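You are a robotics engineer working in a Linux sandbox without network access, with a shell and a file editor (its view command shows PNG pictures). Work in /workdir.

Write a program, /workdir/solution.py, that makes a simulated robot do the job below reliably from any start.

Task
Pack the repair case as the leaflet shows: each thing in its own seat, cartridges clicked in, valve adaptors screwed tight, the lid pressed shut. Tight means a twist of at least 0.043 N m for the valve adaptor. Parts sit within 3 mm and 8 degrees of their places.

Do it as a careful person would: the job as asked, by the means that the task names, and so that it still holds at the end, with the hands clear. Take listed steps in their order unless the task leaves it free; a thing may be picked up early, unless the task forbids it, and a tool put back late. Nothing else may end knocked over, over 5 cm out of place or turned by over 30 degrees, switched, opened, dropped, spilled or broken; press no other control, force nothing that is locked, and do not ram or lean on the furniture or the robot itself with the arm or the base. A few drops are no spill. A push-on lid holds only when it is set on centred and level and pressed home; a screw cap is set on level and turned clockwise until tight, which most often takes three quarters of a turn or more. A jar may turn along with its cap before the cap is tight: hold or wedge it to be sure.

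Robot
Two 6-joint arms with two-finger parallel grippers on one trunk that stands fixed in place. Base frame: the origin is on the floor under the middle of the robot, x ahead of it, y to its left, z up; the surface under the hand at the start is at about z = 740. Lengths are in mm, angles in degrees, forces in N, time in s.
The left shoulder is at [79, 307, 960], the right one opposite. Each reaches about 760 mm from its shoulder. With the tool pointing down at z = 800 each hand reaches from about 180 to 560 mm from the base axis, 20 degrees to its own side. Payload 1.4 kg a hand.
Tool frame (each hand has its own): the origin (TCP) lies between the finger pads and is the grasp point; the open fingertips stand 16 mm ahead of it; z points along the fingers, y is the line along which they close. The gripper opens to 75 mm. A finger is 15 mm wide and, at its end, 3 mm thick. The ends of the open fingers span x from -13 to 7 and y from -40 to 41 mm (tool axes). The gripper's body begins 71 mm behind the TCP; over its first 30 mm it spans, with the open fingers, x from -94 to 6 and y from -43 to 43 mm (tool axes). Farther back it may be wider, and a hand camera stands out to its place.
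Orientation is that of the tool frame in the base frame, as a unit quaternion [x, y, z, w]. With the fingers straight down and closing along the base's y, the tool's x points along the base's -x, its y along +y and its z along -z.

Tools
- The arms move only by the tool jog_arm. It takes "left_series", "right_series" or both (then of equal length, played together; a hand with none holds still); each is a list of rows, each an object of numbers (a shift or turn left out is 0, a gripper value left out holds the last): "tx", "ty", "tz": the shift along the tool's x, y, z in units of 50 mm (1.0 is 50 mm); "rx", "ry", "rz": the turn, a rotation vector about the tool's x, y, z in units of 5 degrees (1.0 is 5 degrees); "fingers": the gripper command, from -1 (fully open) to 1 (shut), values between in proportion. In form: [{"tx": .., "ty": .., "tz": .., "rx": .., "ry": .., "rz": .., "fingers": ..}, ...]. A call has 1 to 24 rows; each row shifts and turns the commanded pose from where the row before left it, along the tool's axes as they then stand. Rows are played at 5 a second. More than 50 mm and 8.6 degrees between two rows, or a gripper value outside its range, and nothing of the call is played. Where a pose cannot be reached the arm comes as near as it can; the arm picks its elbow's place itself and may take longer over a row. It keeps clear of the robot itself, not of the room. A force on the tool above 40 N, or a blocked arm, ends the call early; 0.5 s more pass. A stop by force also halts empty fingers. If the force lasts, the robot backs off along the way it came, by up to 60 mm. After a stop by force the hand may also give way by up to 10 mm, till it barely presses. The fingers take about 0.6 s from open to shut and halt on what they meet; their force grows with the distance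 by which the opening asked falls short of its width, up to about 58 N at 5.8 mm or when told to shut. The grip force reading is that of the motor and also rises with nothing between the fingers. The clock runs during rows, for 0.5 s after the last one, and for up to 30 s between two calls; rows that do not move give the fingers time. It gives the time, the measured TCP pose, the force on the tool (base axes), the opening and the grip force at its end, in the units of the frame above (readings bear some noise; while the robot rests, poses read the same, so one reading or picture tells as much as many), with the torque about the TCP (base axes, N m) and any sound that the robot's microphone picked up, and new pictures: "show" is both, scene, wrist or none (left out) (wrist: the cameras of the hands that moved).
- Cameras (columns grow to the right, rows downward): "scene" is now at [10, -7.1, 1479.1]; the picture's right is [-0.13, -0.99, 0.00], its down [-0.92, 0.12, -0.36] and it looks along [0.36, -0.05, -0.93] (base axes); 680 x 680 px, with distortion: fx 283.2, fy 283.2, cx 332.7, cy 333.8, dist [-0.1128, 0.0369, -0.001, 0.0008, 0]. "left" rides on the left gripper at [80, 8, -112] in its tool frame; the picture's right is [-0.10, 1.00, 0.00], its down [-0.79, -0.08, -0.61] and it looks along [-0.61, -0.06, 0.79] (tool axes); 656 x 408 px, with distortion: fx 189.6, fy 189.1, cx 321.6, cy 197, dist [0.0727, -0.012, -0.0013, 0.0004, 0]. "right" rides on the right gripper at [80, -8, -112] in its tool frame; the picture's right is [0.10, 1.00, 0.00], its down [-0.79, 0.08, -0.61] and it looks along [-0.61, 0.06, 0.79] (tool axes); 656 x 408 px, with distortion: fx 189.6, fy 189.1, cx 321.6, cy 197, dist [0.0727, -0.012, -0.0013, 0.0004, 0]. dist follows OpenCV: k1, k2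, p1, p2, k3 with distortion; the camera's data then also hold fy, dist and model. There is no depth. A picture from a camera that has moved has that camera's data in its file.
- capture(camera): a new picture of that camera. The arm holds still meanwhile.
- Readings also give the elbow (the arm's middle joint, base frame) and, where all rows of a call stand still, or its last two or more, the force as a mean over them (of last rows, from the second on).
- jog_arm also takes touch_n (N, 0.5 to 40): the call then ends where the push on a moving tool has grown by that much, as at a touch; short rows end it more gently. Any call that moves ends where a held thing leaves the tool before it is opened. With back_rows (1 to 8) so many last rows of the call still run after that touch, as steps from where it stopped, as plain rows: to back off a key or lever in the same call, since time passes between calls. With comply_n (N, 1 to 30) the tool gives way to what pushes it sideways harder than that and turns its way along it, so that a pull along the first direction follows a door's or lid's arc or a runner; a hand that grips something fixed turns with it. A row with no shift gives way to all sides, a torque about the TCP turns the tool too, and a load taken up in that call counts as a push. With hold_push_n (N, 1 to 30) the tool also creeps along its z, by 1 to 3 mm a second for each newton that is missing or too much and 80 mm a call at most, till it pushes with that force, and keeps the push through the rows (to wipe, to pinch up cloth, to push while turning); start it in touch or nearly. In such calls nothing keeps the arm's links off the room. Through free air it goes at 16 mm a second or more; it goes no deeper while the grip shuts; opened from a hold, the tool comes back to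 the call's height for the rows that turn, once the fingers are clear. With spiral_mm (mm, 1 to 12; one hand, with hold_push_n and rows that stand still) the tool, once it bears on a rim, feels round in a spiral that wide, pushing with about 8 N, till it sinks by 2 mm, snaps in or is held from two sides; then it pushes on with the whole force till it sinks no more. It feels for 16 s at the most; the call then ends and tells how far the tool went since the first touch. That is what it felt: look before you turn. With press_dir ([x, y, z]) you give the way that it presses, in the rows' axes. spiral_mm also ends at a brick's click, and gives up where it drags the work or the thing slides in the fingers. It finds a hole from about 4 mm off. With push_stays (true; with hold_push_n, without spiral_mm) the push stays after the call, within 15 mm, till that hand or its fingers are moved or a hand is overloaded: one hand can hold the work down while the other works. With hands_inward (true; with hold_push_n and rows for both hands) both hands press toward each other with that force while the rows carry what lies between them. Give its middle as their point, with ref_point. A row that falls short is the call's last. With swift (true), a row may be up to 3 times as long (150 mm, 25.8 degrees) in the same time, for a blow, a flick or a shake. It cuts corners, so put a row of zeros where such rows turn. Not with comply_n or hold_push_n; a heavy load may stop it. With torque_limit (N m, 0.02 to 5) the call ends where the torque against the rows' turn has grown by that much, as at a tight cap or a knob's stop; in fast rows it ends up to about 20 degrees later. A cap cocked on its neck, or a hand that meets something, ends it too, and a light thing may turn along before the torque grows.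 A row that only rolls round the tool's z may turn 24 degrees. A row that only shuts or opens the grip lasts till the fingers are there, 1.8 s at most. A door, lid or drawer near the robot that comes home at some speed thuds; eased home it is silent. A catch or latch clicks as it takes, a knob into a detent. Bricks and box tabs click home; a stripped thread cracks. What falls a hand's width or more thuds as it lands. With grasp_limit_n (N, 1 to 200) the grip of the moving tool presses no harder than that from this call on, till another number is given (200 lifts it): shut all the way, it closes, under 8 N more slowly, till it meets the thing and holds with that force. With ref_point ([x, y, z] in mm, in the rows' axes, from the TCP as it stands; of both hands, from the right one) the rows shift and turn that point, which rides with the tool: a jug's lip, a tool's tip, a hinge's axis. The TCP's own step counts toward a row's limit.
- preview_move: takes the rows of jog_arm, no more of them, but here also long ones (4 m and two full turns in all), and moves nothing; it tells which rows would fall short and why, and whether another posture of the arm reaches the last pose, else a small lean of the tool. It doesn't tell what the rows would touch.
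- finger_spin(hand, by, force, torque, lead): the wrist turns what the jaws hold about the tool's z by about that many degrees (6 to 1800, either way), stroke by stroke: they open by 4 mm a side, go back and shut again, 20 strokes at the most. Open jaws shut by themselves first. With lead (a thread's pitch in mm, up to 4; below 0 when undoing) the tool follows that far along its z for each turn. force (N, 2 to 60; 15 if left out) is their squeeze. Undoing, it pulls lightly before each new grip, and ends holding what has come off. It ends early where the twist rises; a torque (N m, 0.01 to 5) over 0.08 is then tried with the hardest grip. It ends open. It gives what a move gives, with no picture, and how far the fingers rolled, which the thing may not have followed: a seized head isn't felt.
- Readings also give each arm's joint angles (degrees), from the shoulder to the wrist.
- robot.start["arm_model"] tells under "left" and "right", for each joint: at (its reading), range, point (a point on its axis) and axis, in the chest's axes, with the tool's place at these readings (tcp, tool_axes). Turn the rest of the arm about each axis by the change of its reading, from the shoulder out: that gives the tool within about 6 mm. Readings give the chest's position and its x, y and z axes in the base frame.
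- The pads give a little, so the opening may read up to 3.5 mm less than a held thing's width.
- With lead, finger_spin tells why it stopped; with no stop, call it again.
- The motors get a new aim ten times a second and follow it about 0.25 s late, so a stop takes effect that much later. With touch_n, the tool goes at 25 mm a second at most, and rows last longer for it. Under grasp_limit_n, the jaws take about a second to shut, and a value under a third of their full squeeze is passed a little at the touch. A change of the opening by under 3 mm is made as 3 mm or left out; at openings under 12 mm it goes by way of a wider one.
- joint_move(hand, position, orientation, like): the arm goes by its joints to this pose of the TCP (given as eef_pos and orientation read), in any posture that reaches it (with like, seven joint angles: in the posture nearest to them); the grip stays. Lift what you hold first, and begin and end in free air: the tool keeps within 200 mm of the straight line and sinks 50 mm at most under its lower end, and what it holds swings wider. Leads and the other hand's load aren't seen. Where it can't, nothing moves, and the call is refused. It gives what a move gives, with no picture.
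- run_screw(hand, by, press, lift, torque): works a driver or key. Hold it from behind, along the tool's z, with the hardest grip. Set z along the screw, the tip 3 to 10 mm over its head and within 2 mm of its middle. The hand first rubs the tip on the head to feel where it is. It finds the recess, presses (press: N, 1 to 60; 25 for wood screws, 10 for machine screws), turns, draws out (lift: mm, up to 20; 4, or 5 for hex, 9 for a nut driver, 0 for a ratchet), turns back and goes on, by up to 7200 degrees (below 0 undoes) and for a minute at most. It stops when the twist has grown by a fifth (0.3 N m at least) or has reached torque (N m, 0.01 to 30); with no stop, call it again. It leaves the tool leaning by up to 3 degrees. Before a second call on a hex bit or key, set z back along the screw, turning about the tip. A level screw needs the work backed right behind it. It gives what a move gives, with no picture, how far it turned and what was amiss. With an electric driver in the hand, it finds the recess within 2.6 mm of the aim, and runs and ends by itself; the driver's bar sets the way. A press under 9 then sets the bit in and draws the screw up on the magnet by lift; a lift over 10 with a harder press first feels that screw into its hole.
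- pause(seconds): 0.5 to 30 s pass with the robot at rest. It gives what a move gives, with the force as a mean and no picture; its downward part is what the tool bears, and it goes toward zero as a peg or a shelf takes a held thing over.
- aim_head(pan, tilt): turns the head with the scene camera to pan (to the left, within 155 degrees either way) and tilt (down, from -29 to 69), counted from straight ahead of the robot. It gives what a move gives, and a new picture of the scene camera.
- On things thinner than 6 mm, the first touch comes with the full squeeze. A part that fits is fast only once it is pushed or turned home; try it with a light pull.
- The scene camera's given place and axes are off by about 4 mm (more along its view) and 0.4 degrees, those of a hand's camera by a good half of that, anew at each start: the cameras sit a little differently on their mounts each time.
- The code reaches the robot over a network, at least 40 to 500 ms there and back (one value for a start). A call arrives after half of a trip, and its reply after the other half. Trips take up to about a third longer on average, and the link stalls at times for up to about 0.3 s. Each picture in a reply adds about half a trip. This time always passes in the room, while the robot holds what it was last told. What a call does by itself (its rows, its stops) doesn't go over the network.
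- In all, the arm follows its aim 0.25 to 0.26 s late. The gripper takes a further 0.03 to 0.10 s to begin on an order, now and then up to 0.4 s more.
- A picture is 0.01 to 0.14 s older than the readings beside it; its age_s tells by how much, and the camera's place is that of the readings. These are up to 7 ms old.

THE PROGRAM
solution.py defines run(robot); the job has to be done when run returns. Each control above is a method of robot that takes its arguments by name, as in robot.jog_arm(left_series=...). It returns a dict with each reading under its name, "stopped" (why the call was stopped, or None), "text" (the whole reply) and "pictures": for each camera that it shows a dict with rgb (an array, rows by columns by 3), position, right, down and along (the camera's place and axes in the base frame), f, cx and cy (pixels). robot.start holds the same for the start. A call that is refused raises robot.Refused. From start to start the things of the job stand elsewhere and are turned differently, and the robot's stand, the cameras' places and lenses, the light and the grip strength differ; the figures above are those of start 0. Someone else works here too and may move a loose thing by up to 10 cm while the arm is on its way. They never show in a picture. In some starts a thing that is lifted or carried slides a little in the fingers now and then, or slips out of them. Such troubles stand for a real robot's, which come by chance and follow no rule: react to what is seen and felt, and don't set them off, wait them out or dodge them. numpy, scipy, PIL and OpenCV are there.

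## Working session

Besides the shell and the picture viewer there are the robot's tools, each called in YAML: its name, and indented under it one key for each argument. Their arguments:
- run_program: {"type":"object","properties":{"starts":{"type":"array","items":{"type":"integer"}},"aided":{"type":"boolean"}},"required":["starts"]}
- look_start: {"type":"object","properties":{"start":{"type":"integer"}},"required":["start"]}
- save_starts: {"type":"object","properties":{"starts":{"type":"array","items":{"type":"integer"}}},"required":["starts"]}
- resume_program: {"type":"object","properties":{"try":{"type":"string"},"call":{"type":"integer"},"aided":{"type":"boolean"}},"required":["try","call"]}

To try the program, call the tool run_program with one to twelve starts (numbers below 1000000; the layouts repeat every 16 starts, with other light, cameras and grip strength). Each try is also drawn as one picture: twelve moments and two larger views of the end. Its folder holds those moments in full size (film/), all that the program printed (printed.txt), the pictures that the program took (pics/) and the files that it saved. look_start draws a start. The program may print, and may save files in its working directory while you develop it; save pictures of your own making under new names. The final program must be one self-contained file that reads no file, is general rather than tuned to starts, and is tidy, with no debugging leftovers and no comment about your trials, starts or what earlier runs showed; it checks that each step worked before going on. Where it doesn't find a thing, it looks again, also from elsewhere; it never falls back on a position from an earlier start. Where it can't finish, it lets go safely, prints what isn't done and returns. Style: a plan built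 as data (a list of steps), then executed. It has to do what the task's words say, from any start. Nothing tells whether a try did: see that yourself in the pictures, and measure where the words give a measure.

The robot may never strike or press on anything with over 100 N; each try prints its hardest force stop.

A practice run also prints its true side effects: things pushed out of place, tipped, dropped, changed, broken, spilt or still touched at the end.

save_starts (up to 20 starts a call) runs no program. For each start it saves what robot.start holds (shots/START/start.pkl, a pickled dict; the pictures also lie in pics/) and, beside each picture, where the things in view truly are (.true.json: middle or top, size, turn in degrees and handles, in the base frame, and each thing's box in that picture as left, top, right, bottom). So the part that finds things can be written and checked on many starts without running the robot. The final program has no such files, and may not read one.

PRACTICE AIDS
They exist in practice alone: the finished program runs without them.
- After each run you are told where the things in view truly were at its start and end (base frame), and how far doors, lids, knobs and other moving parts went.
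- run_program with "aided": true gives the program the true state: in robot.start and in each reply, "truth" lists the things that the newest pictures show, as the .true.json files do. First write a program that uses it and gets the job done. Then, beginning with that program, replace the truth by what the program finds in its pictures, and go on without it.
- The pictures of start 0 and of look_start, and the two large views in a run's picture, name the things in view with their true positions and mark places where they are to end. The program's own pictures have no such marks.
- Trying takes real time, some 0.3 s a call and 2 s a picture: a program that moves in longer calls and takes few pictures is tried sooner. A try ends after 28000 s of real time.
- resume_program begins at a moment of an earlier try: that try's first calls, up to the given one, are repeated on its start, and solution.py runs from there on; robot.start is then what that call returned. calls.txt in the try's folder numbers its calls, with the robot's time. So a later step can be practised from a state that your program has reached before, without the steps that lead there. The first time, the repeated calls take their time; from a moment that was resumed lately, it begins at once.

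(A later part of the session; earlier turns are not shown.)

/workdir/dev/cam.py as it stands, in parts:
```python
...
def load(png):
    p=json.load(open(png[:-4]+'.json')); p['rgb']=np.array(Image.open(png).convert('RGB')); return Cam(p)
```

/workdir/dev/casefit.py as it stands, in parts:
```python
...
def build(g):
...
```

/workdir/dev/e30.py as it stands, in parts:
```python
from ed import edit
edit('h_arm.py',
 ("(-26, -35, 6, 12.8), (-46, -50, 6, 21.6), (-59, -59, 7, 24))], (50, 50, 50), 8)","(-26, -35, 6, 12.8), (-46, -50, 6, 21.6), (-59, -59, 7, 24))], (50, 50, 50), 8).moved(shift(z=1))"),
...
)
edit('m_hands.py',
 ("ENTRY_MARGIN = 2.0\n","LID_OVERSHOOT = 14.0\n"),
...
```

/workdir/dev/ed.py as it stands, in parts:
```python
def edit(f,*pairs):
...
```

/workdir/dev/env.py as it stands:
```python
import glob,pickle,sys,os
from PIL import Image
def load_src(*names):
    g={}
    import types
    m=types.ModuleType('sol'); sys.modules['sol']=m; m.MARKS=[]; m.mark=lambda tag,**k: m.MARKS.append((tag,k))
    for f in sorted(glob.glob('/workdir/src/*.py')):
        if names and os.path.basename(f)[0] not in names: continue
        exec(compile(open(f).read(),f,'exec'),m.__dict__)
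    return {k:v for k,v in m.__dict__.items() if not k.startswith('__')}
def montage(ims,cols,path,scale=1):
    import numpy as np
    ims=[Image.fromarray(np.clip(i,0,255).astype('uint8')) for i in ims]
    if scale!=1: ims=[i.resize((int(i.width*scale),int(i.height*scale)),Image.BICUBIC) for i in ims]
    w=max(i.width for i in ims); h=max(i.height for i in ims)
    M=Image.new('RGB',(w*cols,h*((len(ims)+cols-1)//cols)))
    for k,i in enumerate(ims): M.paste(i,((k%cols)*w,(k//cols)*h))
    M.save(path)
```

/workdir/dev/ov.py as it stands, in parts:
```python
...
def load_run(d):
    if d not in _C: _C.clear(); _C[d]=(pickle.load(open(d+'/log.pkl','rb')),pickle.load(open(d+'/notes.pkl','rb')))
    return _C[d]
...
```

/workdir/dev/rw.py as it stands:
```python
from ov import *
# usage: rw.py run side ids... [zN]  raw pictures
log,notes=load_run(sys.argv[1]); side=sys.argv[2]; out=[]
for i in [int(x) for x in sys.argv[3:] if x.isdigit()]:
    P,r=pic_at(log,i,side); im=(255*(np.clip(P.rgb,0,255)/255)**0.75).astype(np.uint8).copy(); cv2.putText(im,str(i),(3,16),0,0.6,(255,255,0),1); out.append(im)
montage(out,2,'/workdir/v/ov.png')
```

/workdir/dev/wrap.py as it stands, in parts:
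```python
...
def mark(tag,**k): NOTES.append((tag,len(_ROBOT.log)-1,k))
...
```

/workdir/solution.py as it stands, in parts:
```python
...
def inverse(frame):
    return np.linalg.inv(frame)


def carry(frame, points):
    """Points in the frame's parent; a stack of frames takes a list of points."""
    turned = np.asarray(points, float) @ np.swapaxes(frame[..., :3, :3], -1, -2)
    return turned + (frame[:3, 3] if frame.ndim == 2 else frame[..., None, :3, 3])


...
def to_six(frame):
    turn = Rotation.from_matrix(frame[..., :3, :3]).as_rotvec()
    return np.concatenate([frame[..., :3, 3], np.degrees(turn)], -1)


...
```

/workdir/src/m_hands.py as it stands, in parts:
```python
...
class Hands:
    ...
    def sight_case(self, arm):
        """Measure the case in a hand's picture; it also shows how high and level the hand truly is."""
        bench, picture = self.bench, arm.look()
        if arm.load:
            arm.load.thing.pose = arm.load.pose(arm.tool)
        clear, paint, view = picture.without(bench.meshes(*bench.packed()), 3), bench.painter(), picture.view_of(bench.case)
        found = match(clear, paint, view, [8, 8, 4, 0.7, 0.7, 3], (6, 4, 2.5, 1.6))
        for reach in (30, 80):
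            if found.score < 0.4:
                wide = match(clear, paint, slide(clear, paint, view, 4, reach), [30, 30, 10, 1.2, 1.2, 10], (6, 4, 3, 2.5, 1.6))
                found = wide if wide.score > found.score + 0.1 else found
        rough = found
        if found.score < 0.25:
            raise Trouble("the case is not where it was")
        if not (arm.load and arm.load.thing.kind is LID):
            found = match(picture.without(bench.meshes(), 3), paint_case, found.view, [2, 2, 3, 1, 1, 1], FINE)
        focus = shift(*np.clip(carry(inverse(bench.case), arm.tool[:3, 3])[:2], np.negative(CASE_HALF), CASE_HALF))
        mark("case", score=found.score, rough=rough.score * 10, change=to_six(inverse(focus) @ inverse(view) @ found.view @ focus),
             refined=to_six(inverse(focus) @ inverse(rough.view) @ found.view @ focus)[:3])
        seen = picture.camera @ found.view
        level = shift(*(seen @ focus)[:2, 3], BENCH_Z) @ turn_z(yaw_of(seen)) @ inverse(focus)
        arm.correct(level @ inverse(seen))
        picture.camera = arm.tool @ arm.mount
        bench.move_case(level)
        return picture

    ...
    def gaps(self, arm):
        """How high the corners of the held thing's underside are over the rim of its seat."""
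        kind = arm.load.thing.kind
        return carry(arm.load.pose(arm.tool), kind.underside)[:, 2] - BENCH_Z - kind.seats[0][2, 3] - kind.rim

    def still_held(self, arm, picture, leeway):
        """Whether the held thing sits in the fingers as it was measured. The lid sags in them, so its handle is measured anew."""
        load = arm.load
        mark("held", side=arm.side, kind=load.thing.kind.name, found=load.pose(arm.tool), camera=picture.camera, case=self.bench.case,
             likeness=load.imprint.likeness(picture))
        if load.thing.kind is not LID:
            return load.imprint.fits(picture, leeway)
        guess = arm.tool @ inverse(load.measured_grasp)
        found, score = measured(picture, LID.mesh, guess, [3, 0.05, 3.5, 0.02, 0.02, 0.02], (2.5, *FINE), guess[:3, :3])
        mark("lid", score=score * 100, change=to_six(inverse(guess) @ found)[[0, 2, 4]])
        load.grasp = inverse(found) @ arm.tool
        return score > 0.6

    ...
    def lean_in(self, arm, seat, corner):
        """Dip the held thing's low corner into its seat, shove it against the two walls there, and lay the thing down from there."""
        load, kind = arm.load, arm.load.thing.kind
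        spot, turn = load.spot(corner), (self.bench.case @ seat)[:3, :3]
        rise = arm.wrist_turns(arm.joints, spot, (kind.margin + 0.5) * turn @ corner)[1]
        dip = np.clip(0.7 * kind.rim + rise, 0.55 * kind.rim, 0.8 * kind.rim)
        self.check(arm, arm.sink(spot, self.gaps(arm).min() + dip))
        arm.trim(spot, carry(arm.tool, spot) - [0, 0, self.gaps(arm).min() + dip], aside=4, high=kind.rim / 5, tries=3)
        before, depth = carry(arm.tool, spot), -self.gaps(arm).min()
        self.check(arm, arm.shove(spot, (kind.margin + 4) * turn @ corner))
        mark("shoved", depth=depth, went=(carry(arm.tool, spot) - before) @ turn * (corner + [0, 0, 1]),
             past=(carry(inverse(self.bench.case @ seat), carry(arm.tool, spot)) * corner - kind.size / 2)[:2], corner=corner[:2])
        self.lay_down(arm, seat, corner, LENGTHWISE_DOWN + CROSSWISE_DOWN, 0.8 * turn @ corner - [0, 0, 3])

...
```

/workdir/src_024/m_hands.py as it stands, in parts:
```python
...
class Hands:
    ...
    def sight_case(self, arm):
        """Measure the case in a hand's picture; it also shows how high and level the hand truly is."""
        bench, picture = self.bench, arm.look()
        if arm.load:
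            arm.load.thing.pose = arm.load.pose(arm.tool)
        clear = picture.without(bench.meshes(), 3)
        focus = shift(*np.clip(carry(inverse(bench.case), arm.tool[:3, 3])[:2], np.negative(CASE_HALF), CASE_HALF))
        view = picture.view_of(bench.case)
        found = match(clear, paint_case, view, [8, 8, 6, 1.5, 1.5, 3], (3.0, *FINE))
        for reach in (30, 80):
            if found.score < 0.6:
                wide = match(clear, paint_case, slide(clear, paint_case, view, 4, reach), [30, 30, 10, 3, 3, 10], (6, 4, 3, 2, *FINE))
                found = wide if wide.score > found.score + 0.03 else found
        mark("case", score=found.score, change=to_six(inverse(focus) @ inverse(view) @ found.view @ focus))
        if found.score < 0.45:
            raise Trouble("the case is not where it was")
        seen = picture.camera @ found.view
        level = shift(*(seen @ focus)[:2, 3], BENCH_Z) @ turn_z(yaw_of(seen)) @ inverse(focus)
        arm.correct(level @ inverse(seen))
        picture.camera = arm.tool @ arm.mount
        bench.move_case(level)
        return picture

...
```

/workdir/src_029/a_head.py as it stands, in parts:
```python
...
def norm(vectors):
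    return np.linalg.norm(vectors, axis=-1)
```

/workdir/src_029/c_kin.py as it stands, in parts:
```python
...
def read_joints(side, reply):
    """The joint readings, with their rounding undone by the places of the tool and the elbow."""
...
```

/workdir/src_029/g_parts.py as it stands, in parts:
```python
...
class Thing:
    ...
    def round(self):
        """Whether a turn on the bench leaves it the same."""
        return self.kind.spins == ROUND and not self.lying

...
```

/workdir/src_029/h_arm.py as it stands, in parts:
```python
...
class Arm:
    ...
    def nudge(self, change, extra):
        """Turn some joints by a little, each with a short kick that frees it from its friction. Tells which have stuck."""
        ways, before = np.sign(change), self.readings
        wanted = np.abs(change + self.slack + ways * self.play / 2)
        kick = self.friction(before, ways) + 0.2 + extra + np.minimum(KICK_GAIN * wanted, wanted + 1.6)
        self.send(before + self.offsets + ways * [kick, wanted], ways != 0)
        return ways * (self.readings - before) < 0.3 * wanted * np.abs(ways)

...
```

```bash
cd /workdir/dev; cat > ng.py <<'E'
from ov import *
import glob,collections
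for d in sorted(sum((glob.glob(a) for a in sys.argv[1:]),[])):
    log,notes=load_run(d); C=collections.Counter(); run=[]; worst=[]
    for i,(n,k,r) in enumerate(log):
        s=next((s for s in('left','right') if len(k.get(s+'_series',[]))==2),None)
        if s: run.append((i,s))
        else:
            if run:
                C[len(run)]+=1
                if len(run)>=6: s0=run[0][1]; worst.append((run[0][0],s0[0],(read_joints(s0,log[run[-1][0]][2])-read_joints(s0,log[run[1][0]][2]))[[1,3,4,5]].round(1).tolist()))
            run=[]
    print(d[8:],sorted(C.items()),worst[:4])
E
python3 ng.py '../runs/029*' '../runs/030*'
```

```text
029_start27 [(1, 10), (2, 15), (3, 12), (4, 5), (5, 6), (6, 6)] [(154, 'l', [-0.2, -0.0, -0.7, -0.7]), (301, 'r', [-0.4, 0.0, 0.0, -0.0]), (356, 'l', [-0.2, -0.3, -0.2, -0.0]), (801, 'r', [-0.3, 0.1, 0.0, -0.0])]
029_start28 [(1, 22), (2, 13), (3, 5), (4, 11), (5, 3), (6, 5)] [(78, 'l', [-0.2, 0.3, 0.3, -0.0]), (280, 'l', [0.0, 0.1, -0.2, 0.0]), (415, 'r', [0.0, 1.1, 0.0, -0.0]), (467, 'r', [-0.2, -0.3, -0.0, 0.2])]
029_start29 [(1, 21), (2, 10), (3, 11), (4, 2), (5, 4), (6, 10)] [(89, 'l', [-0.6, -0.2, 0.8, 0.1]), (104, 'l', [-0.0, -0.4, 0.5, 0.3]), (160, 'l', [-0.8, 0.0, 0.2, 0.1]), (273, 'l', [-0.3, -0.0, -0.4, -0.0])]
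029_start39 [(1, 21), (2, 13), (3, 19), (4, 6), (5, 1), (6, 10)] [(72, 'l', [-0.4, 0.2, -0.0, 0.0]), (212, 'r', [0.0, 0.7, 0.1, 0.0]), (323, 'l', [-0.3, 0.0, 0.1, -0.0]), (359, 'l', [0.0, 0.3, -0.0, -0.1])]
030_start30 [(1, 17), (2, 17), (3, 12), (4, 5), (5, 5), (6, 9)] [(571, 'r', [0.0, 0.4, -0.2, 0.1]), (615, 'l', [0.6, 0.2, 0.1, -0.0]), (627, 'l', [0.2, 0.4, -0.1, 0.0]), (634, 'l', [0.0, -0.0, 0.1, 0.1])]
030_start31 [(1, 25), (2, 15), (3, 14), (4, 3), (5, 4), (6, 23)] [(222, 'r', [-0.5, -0.2, -0.0, -0.0]), (276, 'r', [-0.1, 0.3, 0.5, 0.1]), (310, 'r', [-0.2, -0.0, 0.4, 0.0]), (381, 'r', [-0.3, -0.1, 0.0, 0.1])]
030_start33 [(1, 20), (2, 10), (3, 5), (4, 5), (5, 5), (6, 9)] [(137, 'r', [-0.7, -0.1, 0.0, -0.0]), (561, 'r', [-0.4, -0.0, -0.0, 0.0]), (612, 'r', [-0.2, 0.0, -0.0, -0.0]), (925, 'l', [-0.3, 0.0, 0.0, -0.0])]
030_start58 [(1, 17), (2, 10), (3, 10), (4, 6), (5, 1), (6, 4)] [(255, 'r', [-0.3, 0.1, 0.0, -0.0]), (336, 'l', [-0.2, -0.1, 0.1, 0.0]), (925, 'l', [-0.0, 0.3, 0.5, -0.0]), (949, 'l', [-0.3, 0.0, 0.0, -0.0])]
```

```bash
cd /workdir/dev; cat tx.py; python3 - <<'E'
from ov import *
log,notes=load_run('../runs/030_start58')
for i in list(range(607,619))+list(range(624,634)):
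    r=log[i][2]; print(i,log[i][0],len(log[i][1].get('right_series',[])),read_joints('right',r),np.array(r['right_eef_pos']),np.array(r['right_ft_force']),r['stopped'], 'MEET' if 'would meet' in r['text'] else '')
for t,i,k in notes:
    if t=='thing' and 606<i<630: print(i,k['found'][:3,3],k['tool'][:3,3],k['camera'][:3,3])
E
python3 rw.py ../runs/030_start58 right 608 612 624 628; python3 tx.py ../runs/030_start30 955 960
```

```text
import sys,pickle,re
log=pickle.load(open(sys.argv[1]+'/log.pkl','rb'))
a,b=int(sys.argv[2]),int(sys.argv[3])
for i,(c,args,r) in enumerate(log):
    if a<=i<=b and isinstance(r,dict) and 'text' in r:
        t=r['text']
        if r.get('stopped') or any(w in t for w in('out of reach','would meet')):
            print(i,c,r.get('stopped'),[l for l in t.split('\n') if any(w in l for w in('out of reach','would meet'))][:2], [round(x) for x in r['left_eef_pos']],[round(x) for x in r['right_eef_pos']])
607 jog_arm 23 [ 10.6  28.4 123.1  48.8  98.5 -23.7] [ 259.8 -305.3  798.1] [1.1 0.1 1. ] None 
608 jog_arm 1 [ 10.6  28.4 123.1  48.8  98.5 -23.7] [ 259.8 -305.3  798.1] [ 1.  -0.2  0.4] None 
609 jog_arm 10 [ 11.6  31.9 125.3  39.3  98.9 -24.2] [ 268.7 -301.5  767.2] [ 2.   0.  -0.9] None 
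610 jog_arm 9 [ 11.5  34.2 125.   39.9  98.9 -24.2] [ 261.7 -303.5  761.3] [0.  0.9 6.2] None 
611 jog_arm 3 [ 11.5  34.1 124.9  40.   99.  -24.2] [ 262.  -303.4  761.7] [-1.6  0.4 -0.2] None 
612 jog_arm 1 [ 11.5  34.1 124.9  40.   99.  -24.2] [ 261.9 -303.4  761.7] [-0.4 -0.5 -0.5] None 
613 jog_arm 7 [ 11.5  31.1 124.9  40.   99.  -24.2] [ 272.1 -301.6  771.6] [ 2.1  0.2 -1.3] None 
614 jog_arm 2 [ 11.6  31.1 124.9  41.4  99.  -23.3] [ 266.7 -301.6  773.8] [ 1.7 -0.3 -0.8] None 
615 jog_arm 9 [ 11.5  34.3 124.8  41.5  99.  -23.3] [ 256.1 -304.3  764.6] [-1.4 -1.1  3.8] None 
616 jog_arm 3 [ 11.5  34.2 124.8  41.6  99.  -23.3] [ 256.2 -304.3  764.9] [0.1 1.  0.2] None 
617 jog_arm 4 [ 11.5  34.  124.7  44.2  99.8 -23.3] [ 249.4 -308.   771.5] [2.2 0.7 2.3] None 
618 jog_arm 1 [ 11.5  34.  124.7  42.5  99.7 -23.3] [ 255.3 -306.5  767.9] [ 0.  -0.2  1.3] None 
624 jog_arm 1 [  7.3  29.2 122.1  49.8  96.8 -19.1] [ 257.9 -309.2  797.8] [-0.9  0.1  0.8] None 
625 jog_arm 12 [ 10.6  31.4 126.   38.8  98.7 -24.4] [ 267.5 -304.9  767.2] [ 1.6 -0.4 -0.3] None 
626 jog_arm 9 [ 10.7  33.8 125.7  39.3  98.8 -24.4] [ 260.  -306.5  760.8] [-1.4 -0.2  5. ] None 
627 jog_arm 3 [ 10.6  33.7 125.7  39.3  98.8 -24.4] [ 260.2 -306.9  761.1] [-0.1 -0.1  0.5] None 
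628 jog_arm 1 [ 10.6  33.7 125.7  39.3  98.8 -24.4] [ 260.2 -306.9  761.1] [-0.8 -0.7  0.7] None 
629 jog_arm 7 [ 10.6  30.5 125.7  39.3  98.8 -24.4] [ 270.7 -304.8  771.3] [ 1.6  0.3 -0.5] None 
630 jog_arm 2 [ 10.5  30.6 125.6  40.7  98.8 -24.4] [ 265.7 -305.8  773.5] [ 0.1 -0.2 -0.4] None 
631 jog_arm 9 [ 10.6  33.8 125.6  40.7  98.8 -24.4] [ 255.  -307.6  763.8] [-2.  -0.6  4.1] None 
632 jog_arm 3 [ 10.5  33.8 125.6  40.8  98.8 -24.4] [ 255.1 -307.8  764.1] [ 0.2 -0.1  1. ] None 
633 jog_arm 4 [ 10.6  33.8 125.6  40.8  98.9 -24.4] [ 255.1 -307.9  764.1] [ 1.7  0.9 -0.4] None 
608 [ 248.4 -315.2  740.3] [ 261.7 -310.4  798.9] [ 241.  -332.1  928.8]
612 [ 248.5 -315.3  736. ] [ 263.7 -309.2  757.1] [ 240.5 -331.1  886.6]
624 [ 247.9 -317.7  740.1] [ 259.6 -314.1  798.5] [ 236.7 -331.8  928.6]
628 [ 248.3 -318.   738.5] [ 262.  -312.1  757.1] [ 238.4 -333.8  886.5]
959 jog_arm None ["right hand out of reach, approached as far as the arm can: row 23 (row 23: the arm would meet the robot's body; short by 19.0 mm and 1.0 degrees)"] [163, 511, 1013] [297, 160, 889]
```

View /workdir/v/ov.png

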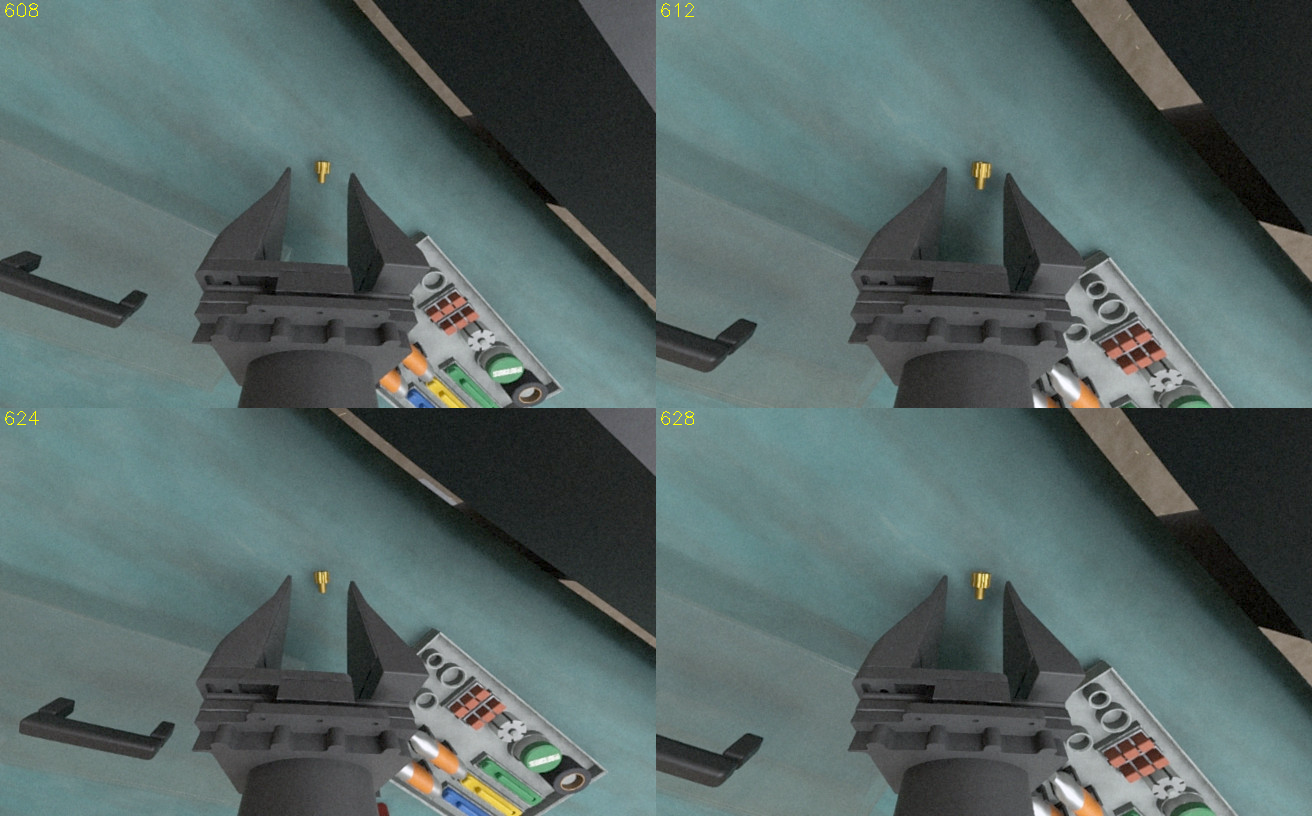

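```bash
cd /workdir/dev; for r in ../runs/029* ../runs/030*; do echo $r; python3 tx.py $r 0 2000 | cut -c1-260; done; python3 - <<'E'
from ov import *
log,notes=load_run('../runs/030_start30')
for i in range(956,963):
    r=log[i][2]; print(i,log[i][0],len(log[i][1].get('right_series',[])),read_joints('right',r),np.array(r['right_eef_pos']),np.array(r['right_elbow']),r['stopped'])
E
```

```text
../runs/029_start27
608 jog_arm stopped in row 4 (right hand): the torque grew by the amount asked; the commanded pose is now the measured one [] [181, 508, 1013] [311, -198, 769]
618 jog_arm stopped in row 8 (right hand): the torque grew by the amount asked; the commanded pose is now the measured one [] [181, 508, 1013] [311, -198, 769]
779 jog_arm stopped in row 3 (right hand): the torque grew by the amount asked; the commanded pose is now the measured one [] [181, 508, 1013] [282, -184, 770]
789 jog_arm stopped in row 9 (right hand): the torque grew by the amount asked; the commanded pose is now the measured one [] [181, 508, 1013] [282, -185, 770]
../runs/029_start28
634 jog_arm stopped in row 3 (right hand): the torque grew by the amount asked; the commanded pose is now the measured one [] [169, 503, 1018] [374, -214, 767]
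644 jog_arm stopped in row 3 (right hand): the torque grew by the amount asked; the commanded pose is now the measured one [] [169, 503, 1018] [374, -214, 768]
812 jog_arm stopped in row 3 (right hand): the torque grew by the amount asked; the commanded pose is now the measured one [] [169, 503, 1018] [345, -214, 768]
822 jog_arm stopped in row 3 (right hand): the torque grew by the amount asked; the commanded pose is now the measured one [] [169, 503, 1018] [344, -212, 768]
../runs/029_start29
588 jog_arm stopped in row 3 (right hand): the torque grew by the amount asked; the commanded pose is now the measured one [] [154, 531, 1016] [368, -200, 765]
598 jog_arm stopped in row 3 (right hand): the torque grew by the amount asked; the commanded pose is now the measured one [] [153, 531, 1016] [368, -200, 766]
749 jog_arm stopped in row 3 (right hand): the torque grew by the amount asked; the commanded pose is now the measured one [] [153, 531, 1016] [336, -200, 766]
759 jog_arm stopped in row 3 (right hand): the torque grew by the amount asked; the commanded pose is now the measured one [] [153, 531, 1016] [336, -200, 766]
../runs/029_start39
195 jog_arm stopped in row 6 (right hand): the arm was blocked; the commanded pose is now the measured one [] [158, 532, 1015] [380, 43, 771]
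593 jog_arm stopped in row 3 (left hand): the torque grew by the amount asked; the commanded pose is now the measured one [] [326, -54, 772] [169, -525, 1012]
603 jog_arm stopped in row 5 (left hand): the torque grew by the amount asked; the commanded pose is now the measured one [] [325, -54, 773] [169, -525, 1012]
754 jog_arm stopped in row 3 (left hand): the torque grew by the amount asked; the commanded pose is now the measured one [] [294, -55, 774] [167, -524, 1012]
764 jog_arm stopped in row 3 (left hand): the torque grew by the amount asked; the commanded pose is now the measured one [] [293, -57, 775] [167, -524, 1012]
../runs/030_start30
298 jog_arm stopped in row 1 (left hand): the force on the tool passed its limit at 40 N (the readings are from after the stop); the commanded pose is now the measured one [] [358, 252, 762] [150, -530, 1010]
926 jog_arm stopped in row 3 (left hand): the torque grew by the amount asked; the commanded pose is now the measured one [] [402, 94, 767] [150, -529, 1012]
938 jog_arm stopped in row 4 (left hand): the torque grew by the amount asked; the commanded pose is now the measured one [] [401, 95, 768] [150, -529, 1012]
959 jog_arm None ["right hand out of reach, approached as far as the arm can: row 23 (row 23: the arm would meet the robot's body; short by 19.0 mm and 1.0 degrees)"] [163, 511, 1013] [297, 160, 889]
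1132 jog_arm stopped in row 3 (left hand): the torque grew by the amount asked; the commanded pose is now the measured one [] [434, 96, 768] [152, -531, 1010]
1142 jog_arm stopped in row 3 (left hand): the torque grew by the amount asked; the commanded pose is now the measured one [] [434, 95, 768] [152, -532, 1010]
../runs/030_start31
772 jog_arm stopped in row 3 (left hand): the torque grew by the amount asked; the commanded pose is now the measured one [] [365, -34, 774] [166, -518, 1012]
784 jog_arm stopped in row 3 (left hand): the torque grew by the amount asked; the commanded pose is now the measured one [] [365, -34, 775] [166, -518, 1012]
950 jog_arm stopped in row 4 (left hand): the torque grew by the amount asked; the commanded pose is now the measured one [] [396, -22, 774] [166, -519, 1012]
960 jog_arm stopped in row 4 (left hand): the torque grew by the amount asked; the commanded pose is now the measured one [] [398, -19, 773] [166, -519, 1012]
../runs/030_start33
734 jog_arm stopped in row 3 (left hand): the torque grew by the amount asked; the commanded pose is now the measured one [] [393, -37, 775] [177, -510, 1012]
744 jog_arm stopped in row 3 (left hand): the torque grew by the amount asked; the commanded pose is now the measured one [] [393, -36, 775] [177, -510, 1012]
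900 jog_arm stopped in row 13 (right hand): the torque grew by the amount asked; the commanded pose is now the measured one [] [164, 529, 1012] [429, -25, 771]
910 jog_arm stopped in row 4 (right hand): the torque grew by the amount asked; the commanded pose is now the measured one [] [164, 529, 1012] [430, -23, 770]
../runs/030_start58
591 jog_arm stopped in row 3 (right hand): the torque grew by the amount asked; the commanded pose is now the measured one [] [165, 527, 1014] [336, -167, 768]
601 jog_arm stopped in row 3 (right hand): the torque grew by the amount asked; the commanded pose is now the measured one [] [165, 527, 1014] [336, -167, 769]
764 jog_arm stopped in row 4 (right hand): the torque grew by the amount asked; the commanded pose is now the measured one [] [165, 527, 1014] [306, -162, 770]
774 jog_arm stopped in row 9 (right hand): the torque grew by the amount asked; the commanded pose is now the measured one [] [165, 527, 1014] [306, -162, 770]
956 jog_arm 4 [  9.4  64.7  64.   69.5  92.9 -10.4] [ 429.4 -255.   752.4] [ 314.9 -257.9 1073. ] None
957 jog_arm 7 [  9.5  62.9  64.8  69.5  92.9 -10.4] [ 431.1 -254.8  761.8] [ 311.8 -258.  1080. ] None
958 jog_arm 9 [  9.4  60.1  64.7  72.2  92.9 -10.4] [ 430.8 -255.   784.5] [ 306.  -258.9 1092. ] None
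959 jog_arm 24 [ 69.6  27.8 107.5  -7.1 118.2  25.8] [297.2 159.9 888.6] [ 110.1 -165.9 1194.1] None
960 jog_arm 8 [ 69.5  27.8 107.6  -7.3 118.2  25.9] [297.4 160.1 888.3] [ 110.  -166.  1192.9] None
961 joint_move 0 [ 69.5  27.8 107.5  -7.3 118.2  25.8] [297.7 160.1 888.9] [ 110.1 -165.9 1194.1] None
962 jog_arm 24 [  0.5  31.1 111.3  27.7  74.5  69.9] [ 436.2 -212.5  806.1] [ 216.2 -299.2 1185.9] None
```

```bash
cd /workdir/dev; cat > tt.py <<'E'
from ov import *
import glob
for d in sorted(sum((glob.glob(a) for a in sys.argv[1:]),[])):
    log,notes=load_run(d); groups=[]
    for t,i,k in notes:
        if t=='begin' and 'adaptor' in k['kind']: groups.append([])
        if t=='twist': groups[-1].append((i,k))
    for g in groups:
        o=[]
        for i,k in g[-3:]:
            side='left' if 'left_series' in log[i][1] else 'right'; p=np.array(log[i][2][side+'_eef_pos'])
            def yaw(j,step):
                for j in range(j,j+step*8,step):
                    tr=log[j][2].get('truth') or []
                    a=[t for t in tr if 'adaptor' in t['name'] and norm(np.array(t['centre'])[:2]-p[:2])<16]; c=[t for t in tr if t['name']=='repair case']
                    if a and c: return a[0]['yaw']-c[0]['yaw'],c[0]['yaw']
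                return np.nan,np.nan
            j=i-1
            while 'torque_limit' in log[j][1]: j-=1
            (a,c),(b,e)=yaw(j,-1),yaw(i,1)
            hand=(read_joints(side,log[i][2])-read_joints(side,log[j][2]))[5]
            o.append(f"t{k['turns']:.2f} hand{hand:.0f} ad{(a-b+20)%360-20:.0f} case{c-e:.0f} {k['stopped'][11:17]} m{k['moment']:.0f}")
        print(d[8:],' | '.join(o))
E
python3 tt.py '../runs/02[789]*' '../runs/030*'
```

```text
027_start17 t6.15 hand-215 adnan casenan  m6 | t6.17 hand-4 adnan casenan row 3  m-15 | t6.19 hand-8 adnan casenan row 3  m-15
027_start17 t5.77 hand199 adnan casenan  m10 | t6.04 hand92 adnan casenan row 17 m-13 | t6.07 hand10 adnan casenan row 3  m-15
027_start18 t6.15 hand212 adnan casenan  m6 | t6.17 hand6 adnan casenan row 3  m-15 | t6.19 hand7 adnan casenan row 3  m-13
027_start18 t6.15 hand212 adnan casenan  m5 | t6.18 hand9 adnan casenan row 3  m-12 | t6.33 hand53 adnan casenan row 10 m-11
027_start19 t2.95 hand-210 adnan casenan  m0 | t3.58 hand-210 adnan casenan  m8 | t4.20 hand-209 adnan casenan  m5
027_start19 t2.37 hand-211 adnan casenan  m7 | t3.00 hand-211 adnan casenan  m8 | t3.62 hand-211 adnan casenan  m0
027_start20 t6.15 hand-213 adnan casenan  m6 | t6.19 hand-12 adnan casenan row 3  m-15 | t6.20 hand-5 adnan casenan row 3  m-12
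027_start20 t6.15 hand-214 adnan casenan  m11 | t6.20 hand-16 adnan casenan row 4  m-16 | t6.25 hand-17 adnan casenan row 4  m-12
028_start22 t6.02 hand-59 adnan casenan  m0 | t6.08 hand-20 adnan casenan row 5  m-14 | t6.14 hand-22 adnan casenan row 5  m-14
028_start22 t6.24 hand-44 adnan casenan  m6 | t6.29 hand-17 adnan casenan row 4  m-13 | t6.37 hand-26 adnan casenan row 6  m-18
028_start23 t6.15 hand-213 adnan casenan  m10 | t6.20 hand-20 adnan casenan row 5  m-13 | t6.26 hand-19 adnan casenan row 4  m-17
028_start23 t6.10 hand-213 adnan casenan  m3 | t6.13 hand-8 adnan casenan row 3  m-15 | t6.15 hand-9 adnan casenan row 3  m-17
028_start24 t6.15 hand209 adnan casenan  m15 | t6.17 hand10 adnan casenan row 3  m-17 | t6.20 hand11 adnan casenan row 3  m-16
028_start24 t6.10 hand208 adnan casenan  m11 | t6.15 hand18 adnan casenan row 4  m-11 | t6.29 hand50 adnan casenan row 10 m-14
028_start42 t6.10 hand207 adnan casenan  m10 | t6.14 hand16 adnan casenan row 4  m-13 | t6.18 hand14 adnan casenan row 3  m-18
028_start42 t6.78 hand206 adnan casenan  m9 | t6.88 hand35 adnan casenan row 8  m-10 | t6.98 hand34 adnan casenan row 7  m-13
029_start27 t6.02 hand206 adnan casenan  m8 | t6.07 hand18 adnan casenan row 4  m-15 | t6.19 hand40 adnan casenan row 8  m-13
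029_start27 t6.02 hand205 adnan casenan  m7 | t6.04 hand7 adnan casenan row 3  m-14 | t6.16 hand41 adnan casenan row 9  m-15
029_start28 t6.11 hand210 adnan casenan  m12 | t6.13 hand6 adnan casenan row 3  m-13 | t6.14 hand6 adnan casenan row 3  m-15
029_start28 t6.11 hand209 adnan casenan  m11 | t6.12 hand5 adnan casenan row 3  m-15 | t6.14 hand9 adnan casenan row 3  m-19
029_start29 t6.10 hand209 adnan casenan  m12 | t6.12 hand6 adnan casenan row 3  m-13 | t6.14 hand6 adnan casenan row 3  m-11
029_start29 t6.11 hand208 adnan casenan  m9 | t6.13 hand7 adnan casenan row 3  m-17 | t6.15 hand8 adnan casenan row 3  m-18
029_start39 t6.14 hand-213 adnan casenan  m6 | t6.17 hand-9 adnan casenan row 3  m-14 | t6.23 hand-23 adnan casenan row 5  m-17
029_start39 t6.10 hand-212 adnan casenan  m11 | t6.12 hand-6 adnan casenan row 3  m-18 | t6.13 hand-5 adnan casenan row 3  m-13
030_start30 t6.07 hand-213 adnan casenan  m5 | t6.08 hand-5 adnan casenan row 3  m-15 | t6.13 hand-18 adnan casenan row 4  m-16
030_start30 t6.32 hand-199 adnan casenan  m14 | t6.36 hand-14 adnan casenan row 3  m-13 | t6.39 hand-12 adnan casenan row 3  m-15
030_start31 t6.15 hand-213 adnan casenan  m11 | t6.18 hand-11 adnan casenan row 3  m-14 | t6.21 hand-10 adnan casenan row 3  m-19
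030_start31 t6.15 hand-214 adnan casenan  m8 | t6.19 hand-16 adnan casenan row 4  m-15 | t6.24 hand-18 adnan casenan row 4  m-19
030_start33 t6.15 hand-214 adnan casenan  m9 | t6.17 hand-5 adnan casenan row 3  m-15 | t6.18 hand-5 adnan casenan row 3  m-13
030_start33 t5.77 hand199 adnan casenan  m4 | t5.97 hand69 adnan casenan row 13 m-15 | t6.01 hand15 adnan casenan row 4  m-17
030_start58 t6.10 hand208 adnan casenan  m15 | t6.12 hand9 adnan casenan row 3  m-16 | t6.15 hand10 adnan casenan row 3  m-14
030_start58 t6.02 hand207 adnan casenan  m10 | t6.07 hand20 adnan casenan row 4  m-12 | t6.18 hand38 adnan casenan row 9  m-15
```

```bash
cd /workdir; grep -H -E "left the fingers|slipped|does not sit|not where" runs/02[0-9]*/printed.txt runs/03*/printed.txt | sed 's/runs\///; s/\/printed.txt//' | cut -c1-140; grep -n "mark(" src/*.py | wc -l; cat dev/lint.py; cat src/a_head.py
```

```text
020_start12:lay in green lever: the green lever has left the fingers
020_start8:bring the case near: the case is not where it was
020_start8:bring the case near: the case is not where it was
021_start1:click in cartridge 2: the case is not where it was
021_start1:lay in spoke key: the spoke key is not where it was
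021_start1:lay in spoke key: the spoke key is not where it was
021_start1:lay in spoke key: the spoke key is not where it was
021_start1:lay in spoke key: the spoke key is not where it was
021_start1:lay in spoke key: the case is not where it was
021_start1:lay in patch tin: the case is not where it was
021_start1:lay in patch tin: the case is not where it was
021_start1:lay in patch tin: the case is not where it was
021_start1:lay in patch tin: the case is not where it was
021_start1:lay in patch tin: the case is not where it was
021_start1:lay in patch tin: the case is not where it was
021_start1:lay in rim tape: the case is not where it was
021_start1:lay in rim tape: the case is not where it was
021_start1:lay in rim tape: the case is not where it was
021_start1:lay in rim tape: the case is not where it was
021_start1:lay in rim tape: the case is not where it was
021_start1:lay in rim tape: the case is not where it was
021_start1:lay in brake pad 1: the case is not where it was
021_start1:lay in brake pad 1: the case is not where it was
021_start1:lay in brake pad 1: the case is not where it was
021_start1:lay in brake pad 1: the case is not where it was
021_start1:lay in brake pad 1: the case is not where it was
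021_start1:lay in brake pad 1: the case is not where it was
021_start1:lay in brake pad 2: the case is not where it was
021_start1:lay in brake pad 2: the case is not where it was
021_start1:lay in brake pad 2: the case is not where it was
021_start1:lay in brake pad 2: the case is not where it was
021_start1:lay in brake pad 2: the case is not where it was
021_start1:lay in brake pad 2: the case is not where it was
021_start1:screw on valve adaptor 1: the valve adaptor is not where it was
021_start1:screw on valve adaptor 1: the valve adaptor is not where it was
021_start1:screw on valve adaptor 1: the valve adaptor is not where it was
021_start1:screw on valve adaptor 1: the valve adaptor is not where it was
021_start1:screw on valve adaptor 1: the valve adaptor is not where it was
021_start1:screw on valve adaptor 2: the valve adaptor is not where it was
021_start1:screw on valve adaptor 2: the valve adaptor is not where it was
021_start1:screw on valve adaptor 2: the valve adaptor is not where it was
021_start1:screw on valve adaptor 2: the valve adaptor is not where it was
021_start1:screw on valve adaptor 2: the valve adaptor is not where it was
021_start1:screw on valve adaptor 2: the valve adaptor is not where it was
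021_start11:press on lid: the case is not where it was
021_start11:press on lid: the case is not where it was
021_start11:press on lid: the case is not where it was
021_start11:press on lid: the case is not where it was
021_start11:press on lid: the case is not where it was
021_start13:click in cartridge 1: the cartridge is not where it was
021_start13:click in cartridge 1: the case is not where it was
021_start13:click in cartridge 1: the cartridge has left the fingers
021_start13:click in cartridge 1: the case is not where it was
021_start13:click in cartridge 2: the cartridge is not where it was
021_start13:lay in brake pad 1: the case is not where it was
021_start13:stand in lamp cell 2: the lamp cell is not where it was
021_start13:stand in lamp cell 2: the lid is not where it was
021_start13:stand in lamp cell 2: the lamp cell is not where it was
021_start13:stand in inflator head: the inflator head is not where it was
021_start13:stand in inflator head: the inflator head is not where it was
021_start13:stand in inflator head: the inflator head is not where it was
021_start13:stand in inflator head: the inflator head is not where it was
021_start13:stand in chalk: the chalk is not where it was
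021_start13:stand in chalk: the chalk is not where it was
021_start13:stand in chalk: the chalk is not where it was
021_start13:stand in chalk: the chalk is not where it was
023_start7:put chalk: the chalk is not where it was
023_start7:put chalk: the chalk is not where it was
024_start14:lay in blue lever: the blue lever is not where it was
024_start14:lay in blue lever: the blue lever is not where it was
024_start14:lay in spoke key: the spoke key has slipped in the fingers
024_start14:press on lid: the case is not where it was
024_start14:press on lid: the case is not where it was
024_start14:press on lid: the case is not where it was
024_start9:lay in green lever: the green lever is not where it was
027_start17:lay in green lever: the spoke key is not where it was
027_start17:lay in green lever: the spoke key is not where it was
027_start17:lay in green lever: the green lever is not where it was
027_start17:lay in green lever: the green lever is not where it was
027_start19:lay in green lever: the green lever is not where it was
028_start22:lay in patch tin: the patch tin is not where it was
028_start23:lay in brake pad 1: the brake pad is not where it was
028_start23:stand in chalk: the chalk is not where it was
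028_start23:stand in chalk: the chalk is not where it was
029_start39:stand in chalk: the chalk has slipped in the fingers
030_start30:lay in green lever: the green lever has slipped in the fingers
030_start30:stand in lamp cell 2: the lamp cell has slipped in the fingers
32
import symtable,builtins,sys,ast
src=open('/workdir/solution.py').read(); top=symtable.symtable(src,'s','exec')
defined={s.get_name() for s in top.get_symbols() if s.is_assigned() or s.is_imported() or s.is_namespace()}|set(dir(builtins))|{'_ROBOT'}
used=set()
def walk(t):
    for s in t.get_symbols():
        if s.is_referenced() and (s.is_global() or t is top):
            used.add(s.get_name())
            if s.get_name() not in defined: print('undefined',s.get_name(),'in',t.get_name())
    for c in t.get_children(): walk(c)
walk(top)
tree=ast.parse(src); attrs={n.attr for n in ast.walk(tree) if isinstance(n,ast.Attribute)}
meths={f.name for c in tree.body if isinstance(c,ast.ClassDef) for f in c.body if isinstance(f,ast.FunctionDef)}
stored={n.attr for n in ast.walk(tree) if isinstance(n,ast.Attribute) and isinstance(n.ctx,ast.Store)}|{f.target.id for c in tree.body if isinstance(c,ast.ClassDef) for f in c.body if isinstance(f,ast.AnnAssign)}
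for n in ast.walk(tree):
    if isinstance(n,ast.Attribute) and isinstance(n.value,ast.Name) and n.value.id in('self','arm','bench','load','kind','thing','picture','move') and n.attr not in meths|stored: print('attr?',n.value.id,n.attr,n.lineno)
if len(sys.argv)>1: print('unused',sorted(defined-used-set(dir(builtins))),sorted(m for m in meths-attrs if not m.startswith('__')))
"""Pack the touring repair case as its leaflet shows.

The head camera finds the things on the bench. A hand camera then measures each thing, and the
case, by matching a drawing of it to the picture. The joints are steered one by one against their
friction. Lengths are in mm, angles in degrees, and a pose is a 4 x 4 matrix.
"""
import itertools
import math
from dataclasses import dataclass, field

import cv2
import numpy as np
from scipy.optimize import least_squares
from scipy.spatial.transform import Rotation

BENCH_Z = 740.0


class Trouble(Exception):
    """A step did not go as it should."""


# ---------------------------------------------------------------- poses

def pose(place=(0, 0, 0), turn=None):
    result = np.zeros(np.shape(place)[:-1] + (4, 4)) + np.eye(4)
    result[..., :3, 3] = place
    if turn is not None:
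        result[..., :3, :3] = turn
    return result


def shift(x=0.0, y=0.0, z=0.0):
    return pose(np.stack(np.broadcast_arrays(x, y, z), -1))


def turn_in_plane(angle, i, j):
    result = np.zeros(np.shape(angle) + (4, 4)) + np.eye(4)
    c, s = np.cos(np.radians(angle)), np.sin(np.radians(angle))
    result[..., i, i], result[..., i, j], result[..., j, i], result[..., j, j] = c, -s, s, c
    return result


def turn_x(angle):
    return turn_in_plane(angle, 1, 2)


def turn_y(angle):
    return turn_in_plane(angle, 2, 0)


def turn_z(angle):
    return turn_in_plane(angle, 0, 1)


def inverse(frame):
    return np.linalg.inv(frame)


def carry(frame, points):
    """Points in the frame's parent; a stack of frames takes a list of points."""
    turned = np.asarray(points, float) @ np.swapaxes(frame[..., :3, :3], -1, -2)
    return turned + (frame[:3, 3] if frame.ndim == 2 else frame[..., None, :3, 3])


def from_six(six):
    """The pose of a shift and a rotation vector."""
    return pose(six[:3], cv2.Rodrigues(np.radians(np.asarray(six[3:6], float)))[0])


def to_six(frame):
    turn = Rotation.from_matrix(frame[..., :3, :3]).as_rotvec()
    return np.concatenate([frame[..., :3, 3], np.degrees(turn)], -1)


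def between(first, second, share):
    """The pose at a share of the straight way from one pose to another."""
    return first @ from_six(to_six(inverse(first) @ second) * share)


def angle_of(y, x):
    return np.degrees(np.arctan2(y, x))


def yaw_of(frame, axis=0):
    return angle_of(frame[..., 1, axis], frame[..., 0, axis])


def lean_of(frame):
    """How far the z axis stands from upright."""
    return np.degrees(np.arccos(np.clip(frame[..., 2, 2], -1, 1)))


def wrapped(angle, period=360.0):
    return (angle + period / 2) % period - period / 2


def norm(vectors):
    return np.linalg.norm(vectors, axis=-1)
```

```bash
cd /workdir/dev; cat > ag.py <<'E'
from ov import *
import glob
for d in sorted(sum((glob.glob(a) for a in sys.argv[1:]),[])):
    if not os.path.exists(d+'/notes.pkl'): continue
    notes=pickle.load(open(d+'/notes.pkl','rb')); o=[]; sunk=0
    for n,(t,i,k) in enumerate(notes):
        if t=='begin': cur=k['kind'][-10:]; sunk=0
        if t=='sunk': sunk+=1
        if t=='again' and k['likeness'] is not None:
            nx=notes[n+1]; o.append(f"{cur}@{i} s{sunk} {k['likeness'].round().astype(int).tolist()}"+(f" ->{nx[2]['score']:.2f} {(nx[2]['found']-nx[2]['guess'])[:3,3].round(1).tolist()}" if nx[0]=='load' else ''))
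    if o: print(d[8:],' | '.join(o))
E
python3 ag.py '../runs/02[6-9]*' '../runs/03*' | fold -w 220; grep -l "thud" ../runs/0[23]*/calls.txt; head -c 600 ../runs/030_start30/calls.txt
```

```text
029_start27  adaptor 1@498 s0 [-40, 16, 89, 52, -28]
029_start39 artridge 1@201 s1 [-25, 36, 74, 23, -30] ->0.80 [0.2, -0.0, -0.5] | d in chalk@888 s1 [-27, 18, 33, 17, -18] ->0.68 [2.5, 0.5, 0.3] | d in chalk@901 s2 [-17, -3, -7, -16, -4] ->0.44 [-2.3, -0.6, -0.1]
1 2.3 s jog_arm
2 3.1 s joint_move
3 6.3 s jog_arm
4 8.5 s jog_arm
5 9.3 s joint_move
6 12.7 s jog_arm
7 13.9 s aim_head
8 39.7 s jog_arm
9 40.5 s jog_arm
10 43.3 s jog_arm
11 44.1 s jog_arm
12 47.0 s jog_arm
13 47.8 s jog_arm
14 50.6 s jog_arm
15 51.5 s jog_arm
16 52.8 s jog_arm
17 58.8 s jog_arm
18 59.6 s jog_arm
19 60.4 s jog_arm
20 66.3 s jog_arm
21 70.5 s jog_arm
22 71.3 s jog_arm
23 77.4 s jog_arm
24 81.6 s jog_arm
25 82.5 s jog_arm
26 88.5 s jog_arm
27 92.7 s jog_arm
28 93.5 s jog_arm
29 99.5 s jog_arm
30 102.0 s jog_arm
31 102.8 s jog_arm
32 108.8 s jog_arm
33 109.8 s jog_arm
34 114.5 
```

```bash
cd /workdir/dev; python3 - <<'E'
from ed import edit
edit('h_arm.py',('ways * [kick, wanted], ways != 0)','ways * [kick, wanted + 0.7 * extra], ways != 0)'))
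edit('m_hands.py',('''        rough = found
''',''),
('''        mark("case", score=found.score, rough=rough.score * 10, change=to_six(inverse(focus) @ inverse(view) @ found.view @ focus),
             refined=to_six(inverse(focus) @ inverse(rough.view) @ found.view @ focus)[:3])
''','''        mark("case", score=found.score, change=to_six(inverse(focus) @ inverse(view) @ found.view @ focus))
'''),
('''        before, depth = carry(arm.tool, spot), -self.gaps(arm).min()
''',''),
('''        mark("shoved", depth=depth, went=(carry(arm.tool, spot) - before) @ turn * (corner + [0, 0, 1]),
             past=''','''        mark("shoved", depth=-self.gaps(arm).min(), past='''),
('''camera=picture.camera, case=self.bench.case,
             likeness=''','''camera=picture.camera, case=self.bench.case, likeness='''))
E
cd ..; cat > build.sh <<'E'
#!/bin/bash
# usage: build.sh [dev files...]  (no args: final build, marks stripped)
cd /workdir
if [ $# -eq 0 ]; then cat src/*.py | grep -v '^ *mark(' | python3 -c "import sys;print(sys.stdin.read().rstrip())" > solution.py; else cat src/*.py "$@" dev/wrap.py > solution.py; fi
python3 -c "import ast;ast.parse(open('/workdir/solution.py').read())" && wc -l solution.py
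python3 dev/lint.py
E
./build.sh; python3 dev/lint.py u; grep -c "mark" solution.py; awk 'length>140' solution.py | wc -l; awk 'length>130' solution.py | wc -l; ./build.sh dev/yrun.py
```

```text
2592 solution.py
attr? self ground 922
attr? self level 991
attr? self ground 921
attr? self level 946
attr? self ground 922
attr? self level 991
attr? self ground 921
attr? self level 946
unused ['_ROBOT', 'run'] []
3
5
36
2668 solution.py
attr? self ground 922
attr? self level 992
attr? self ground 921
attr? self level 946
```

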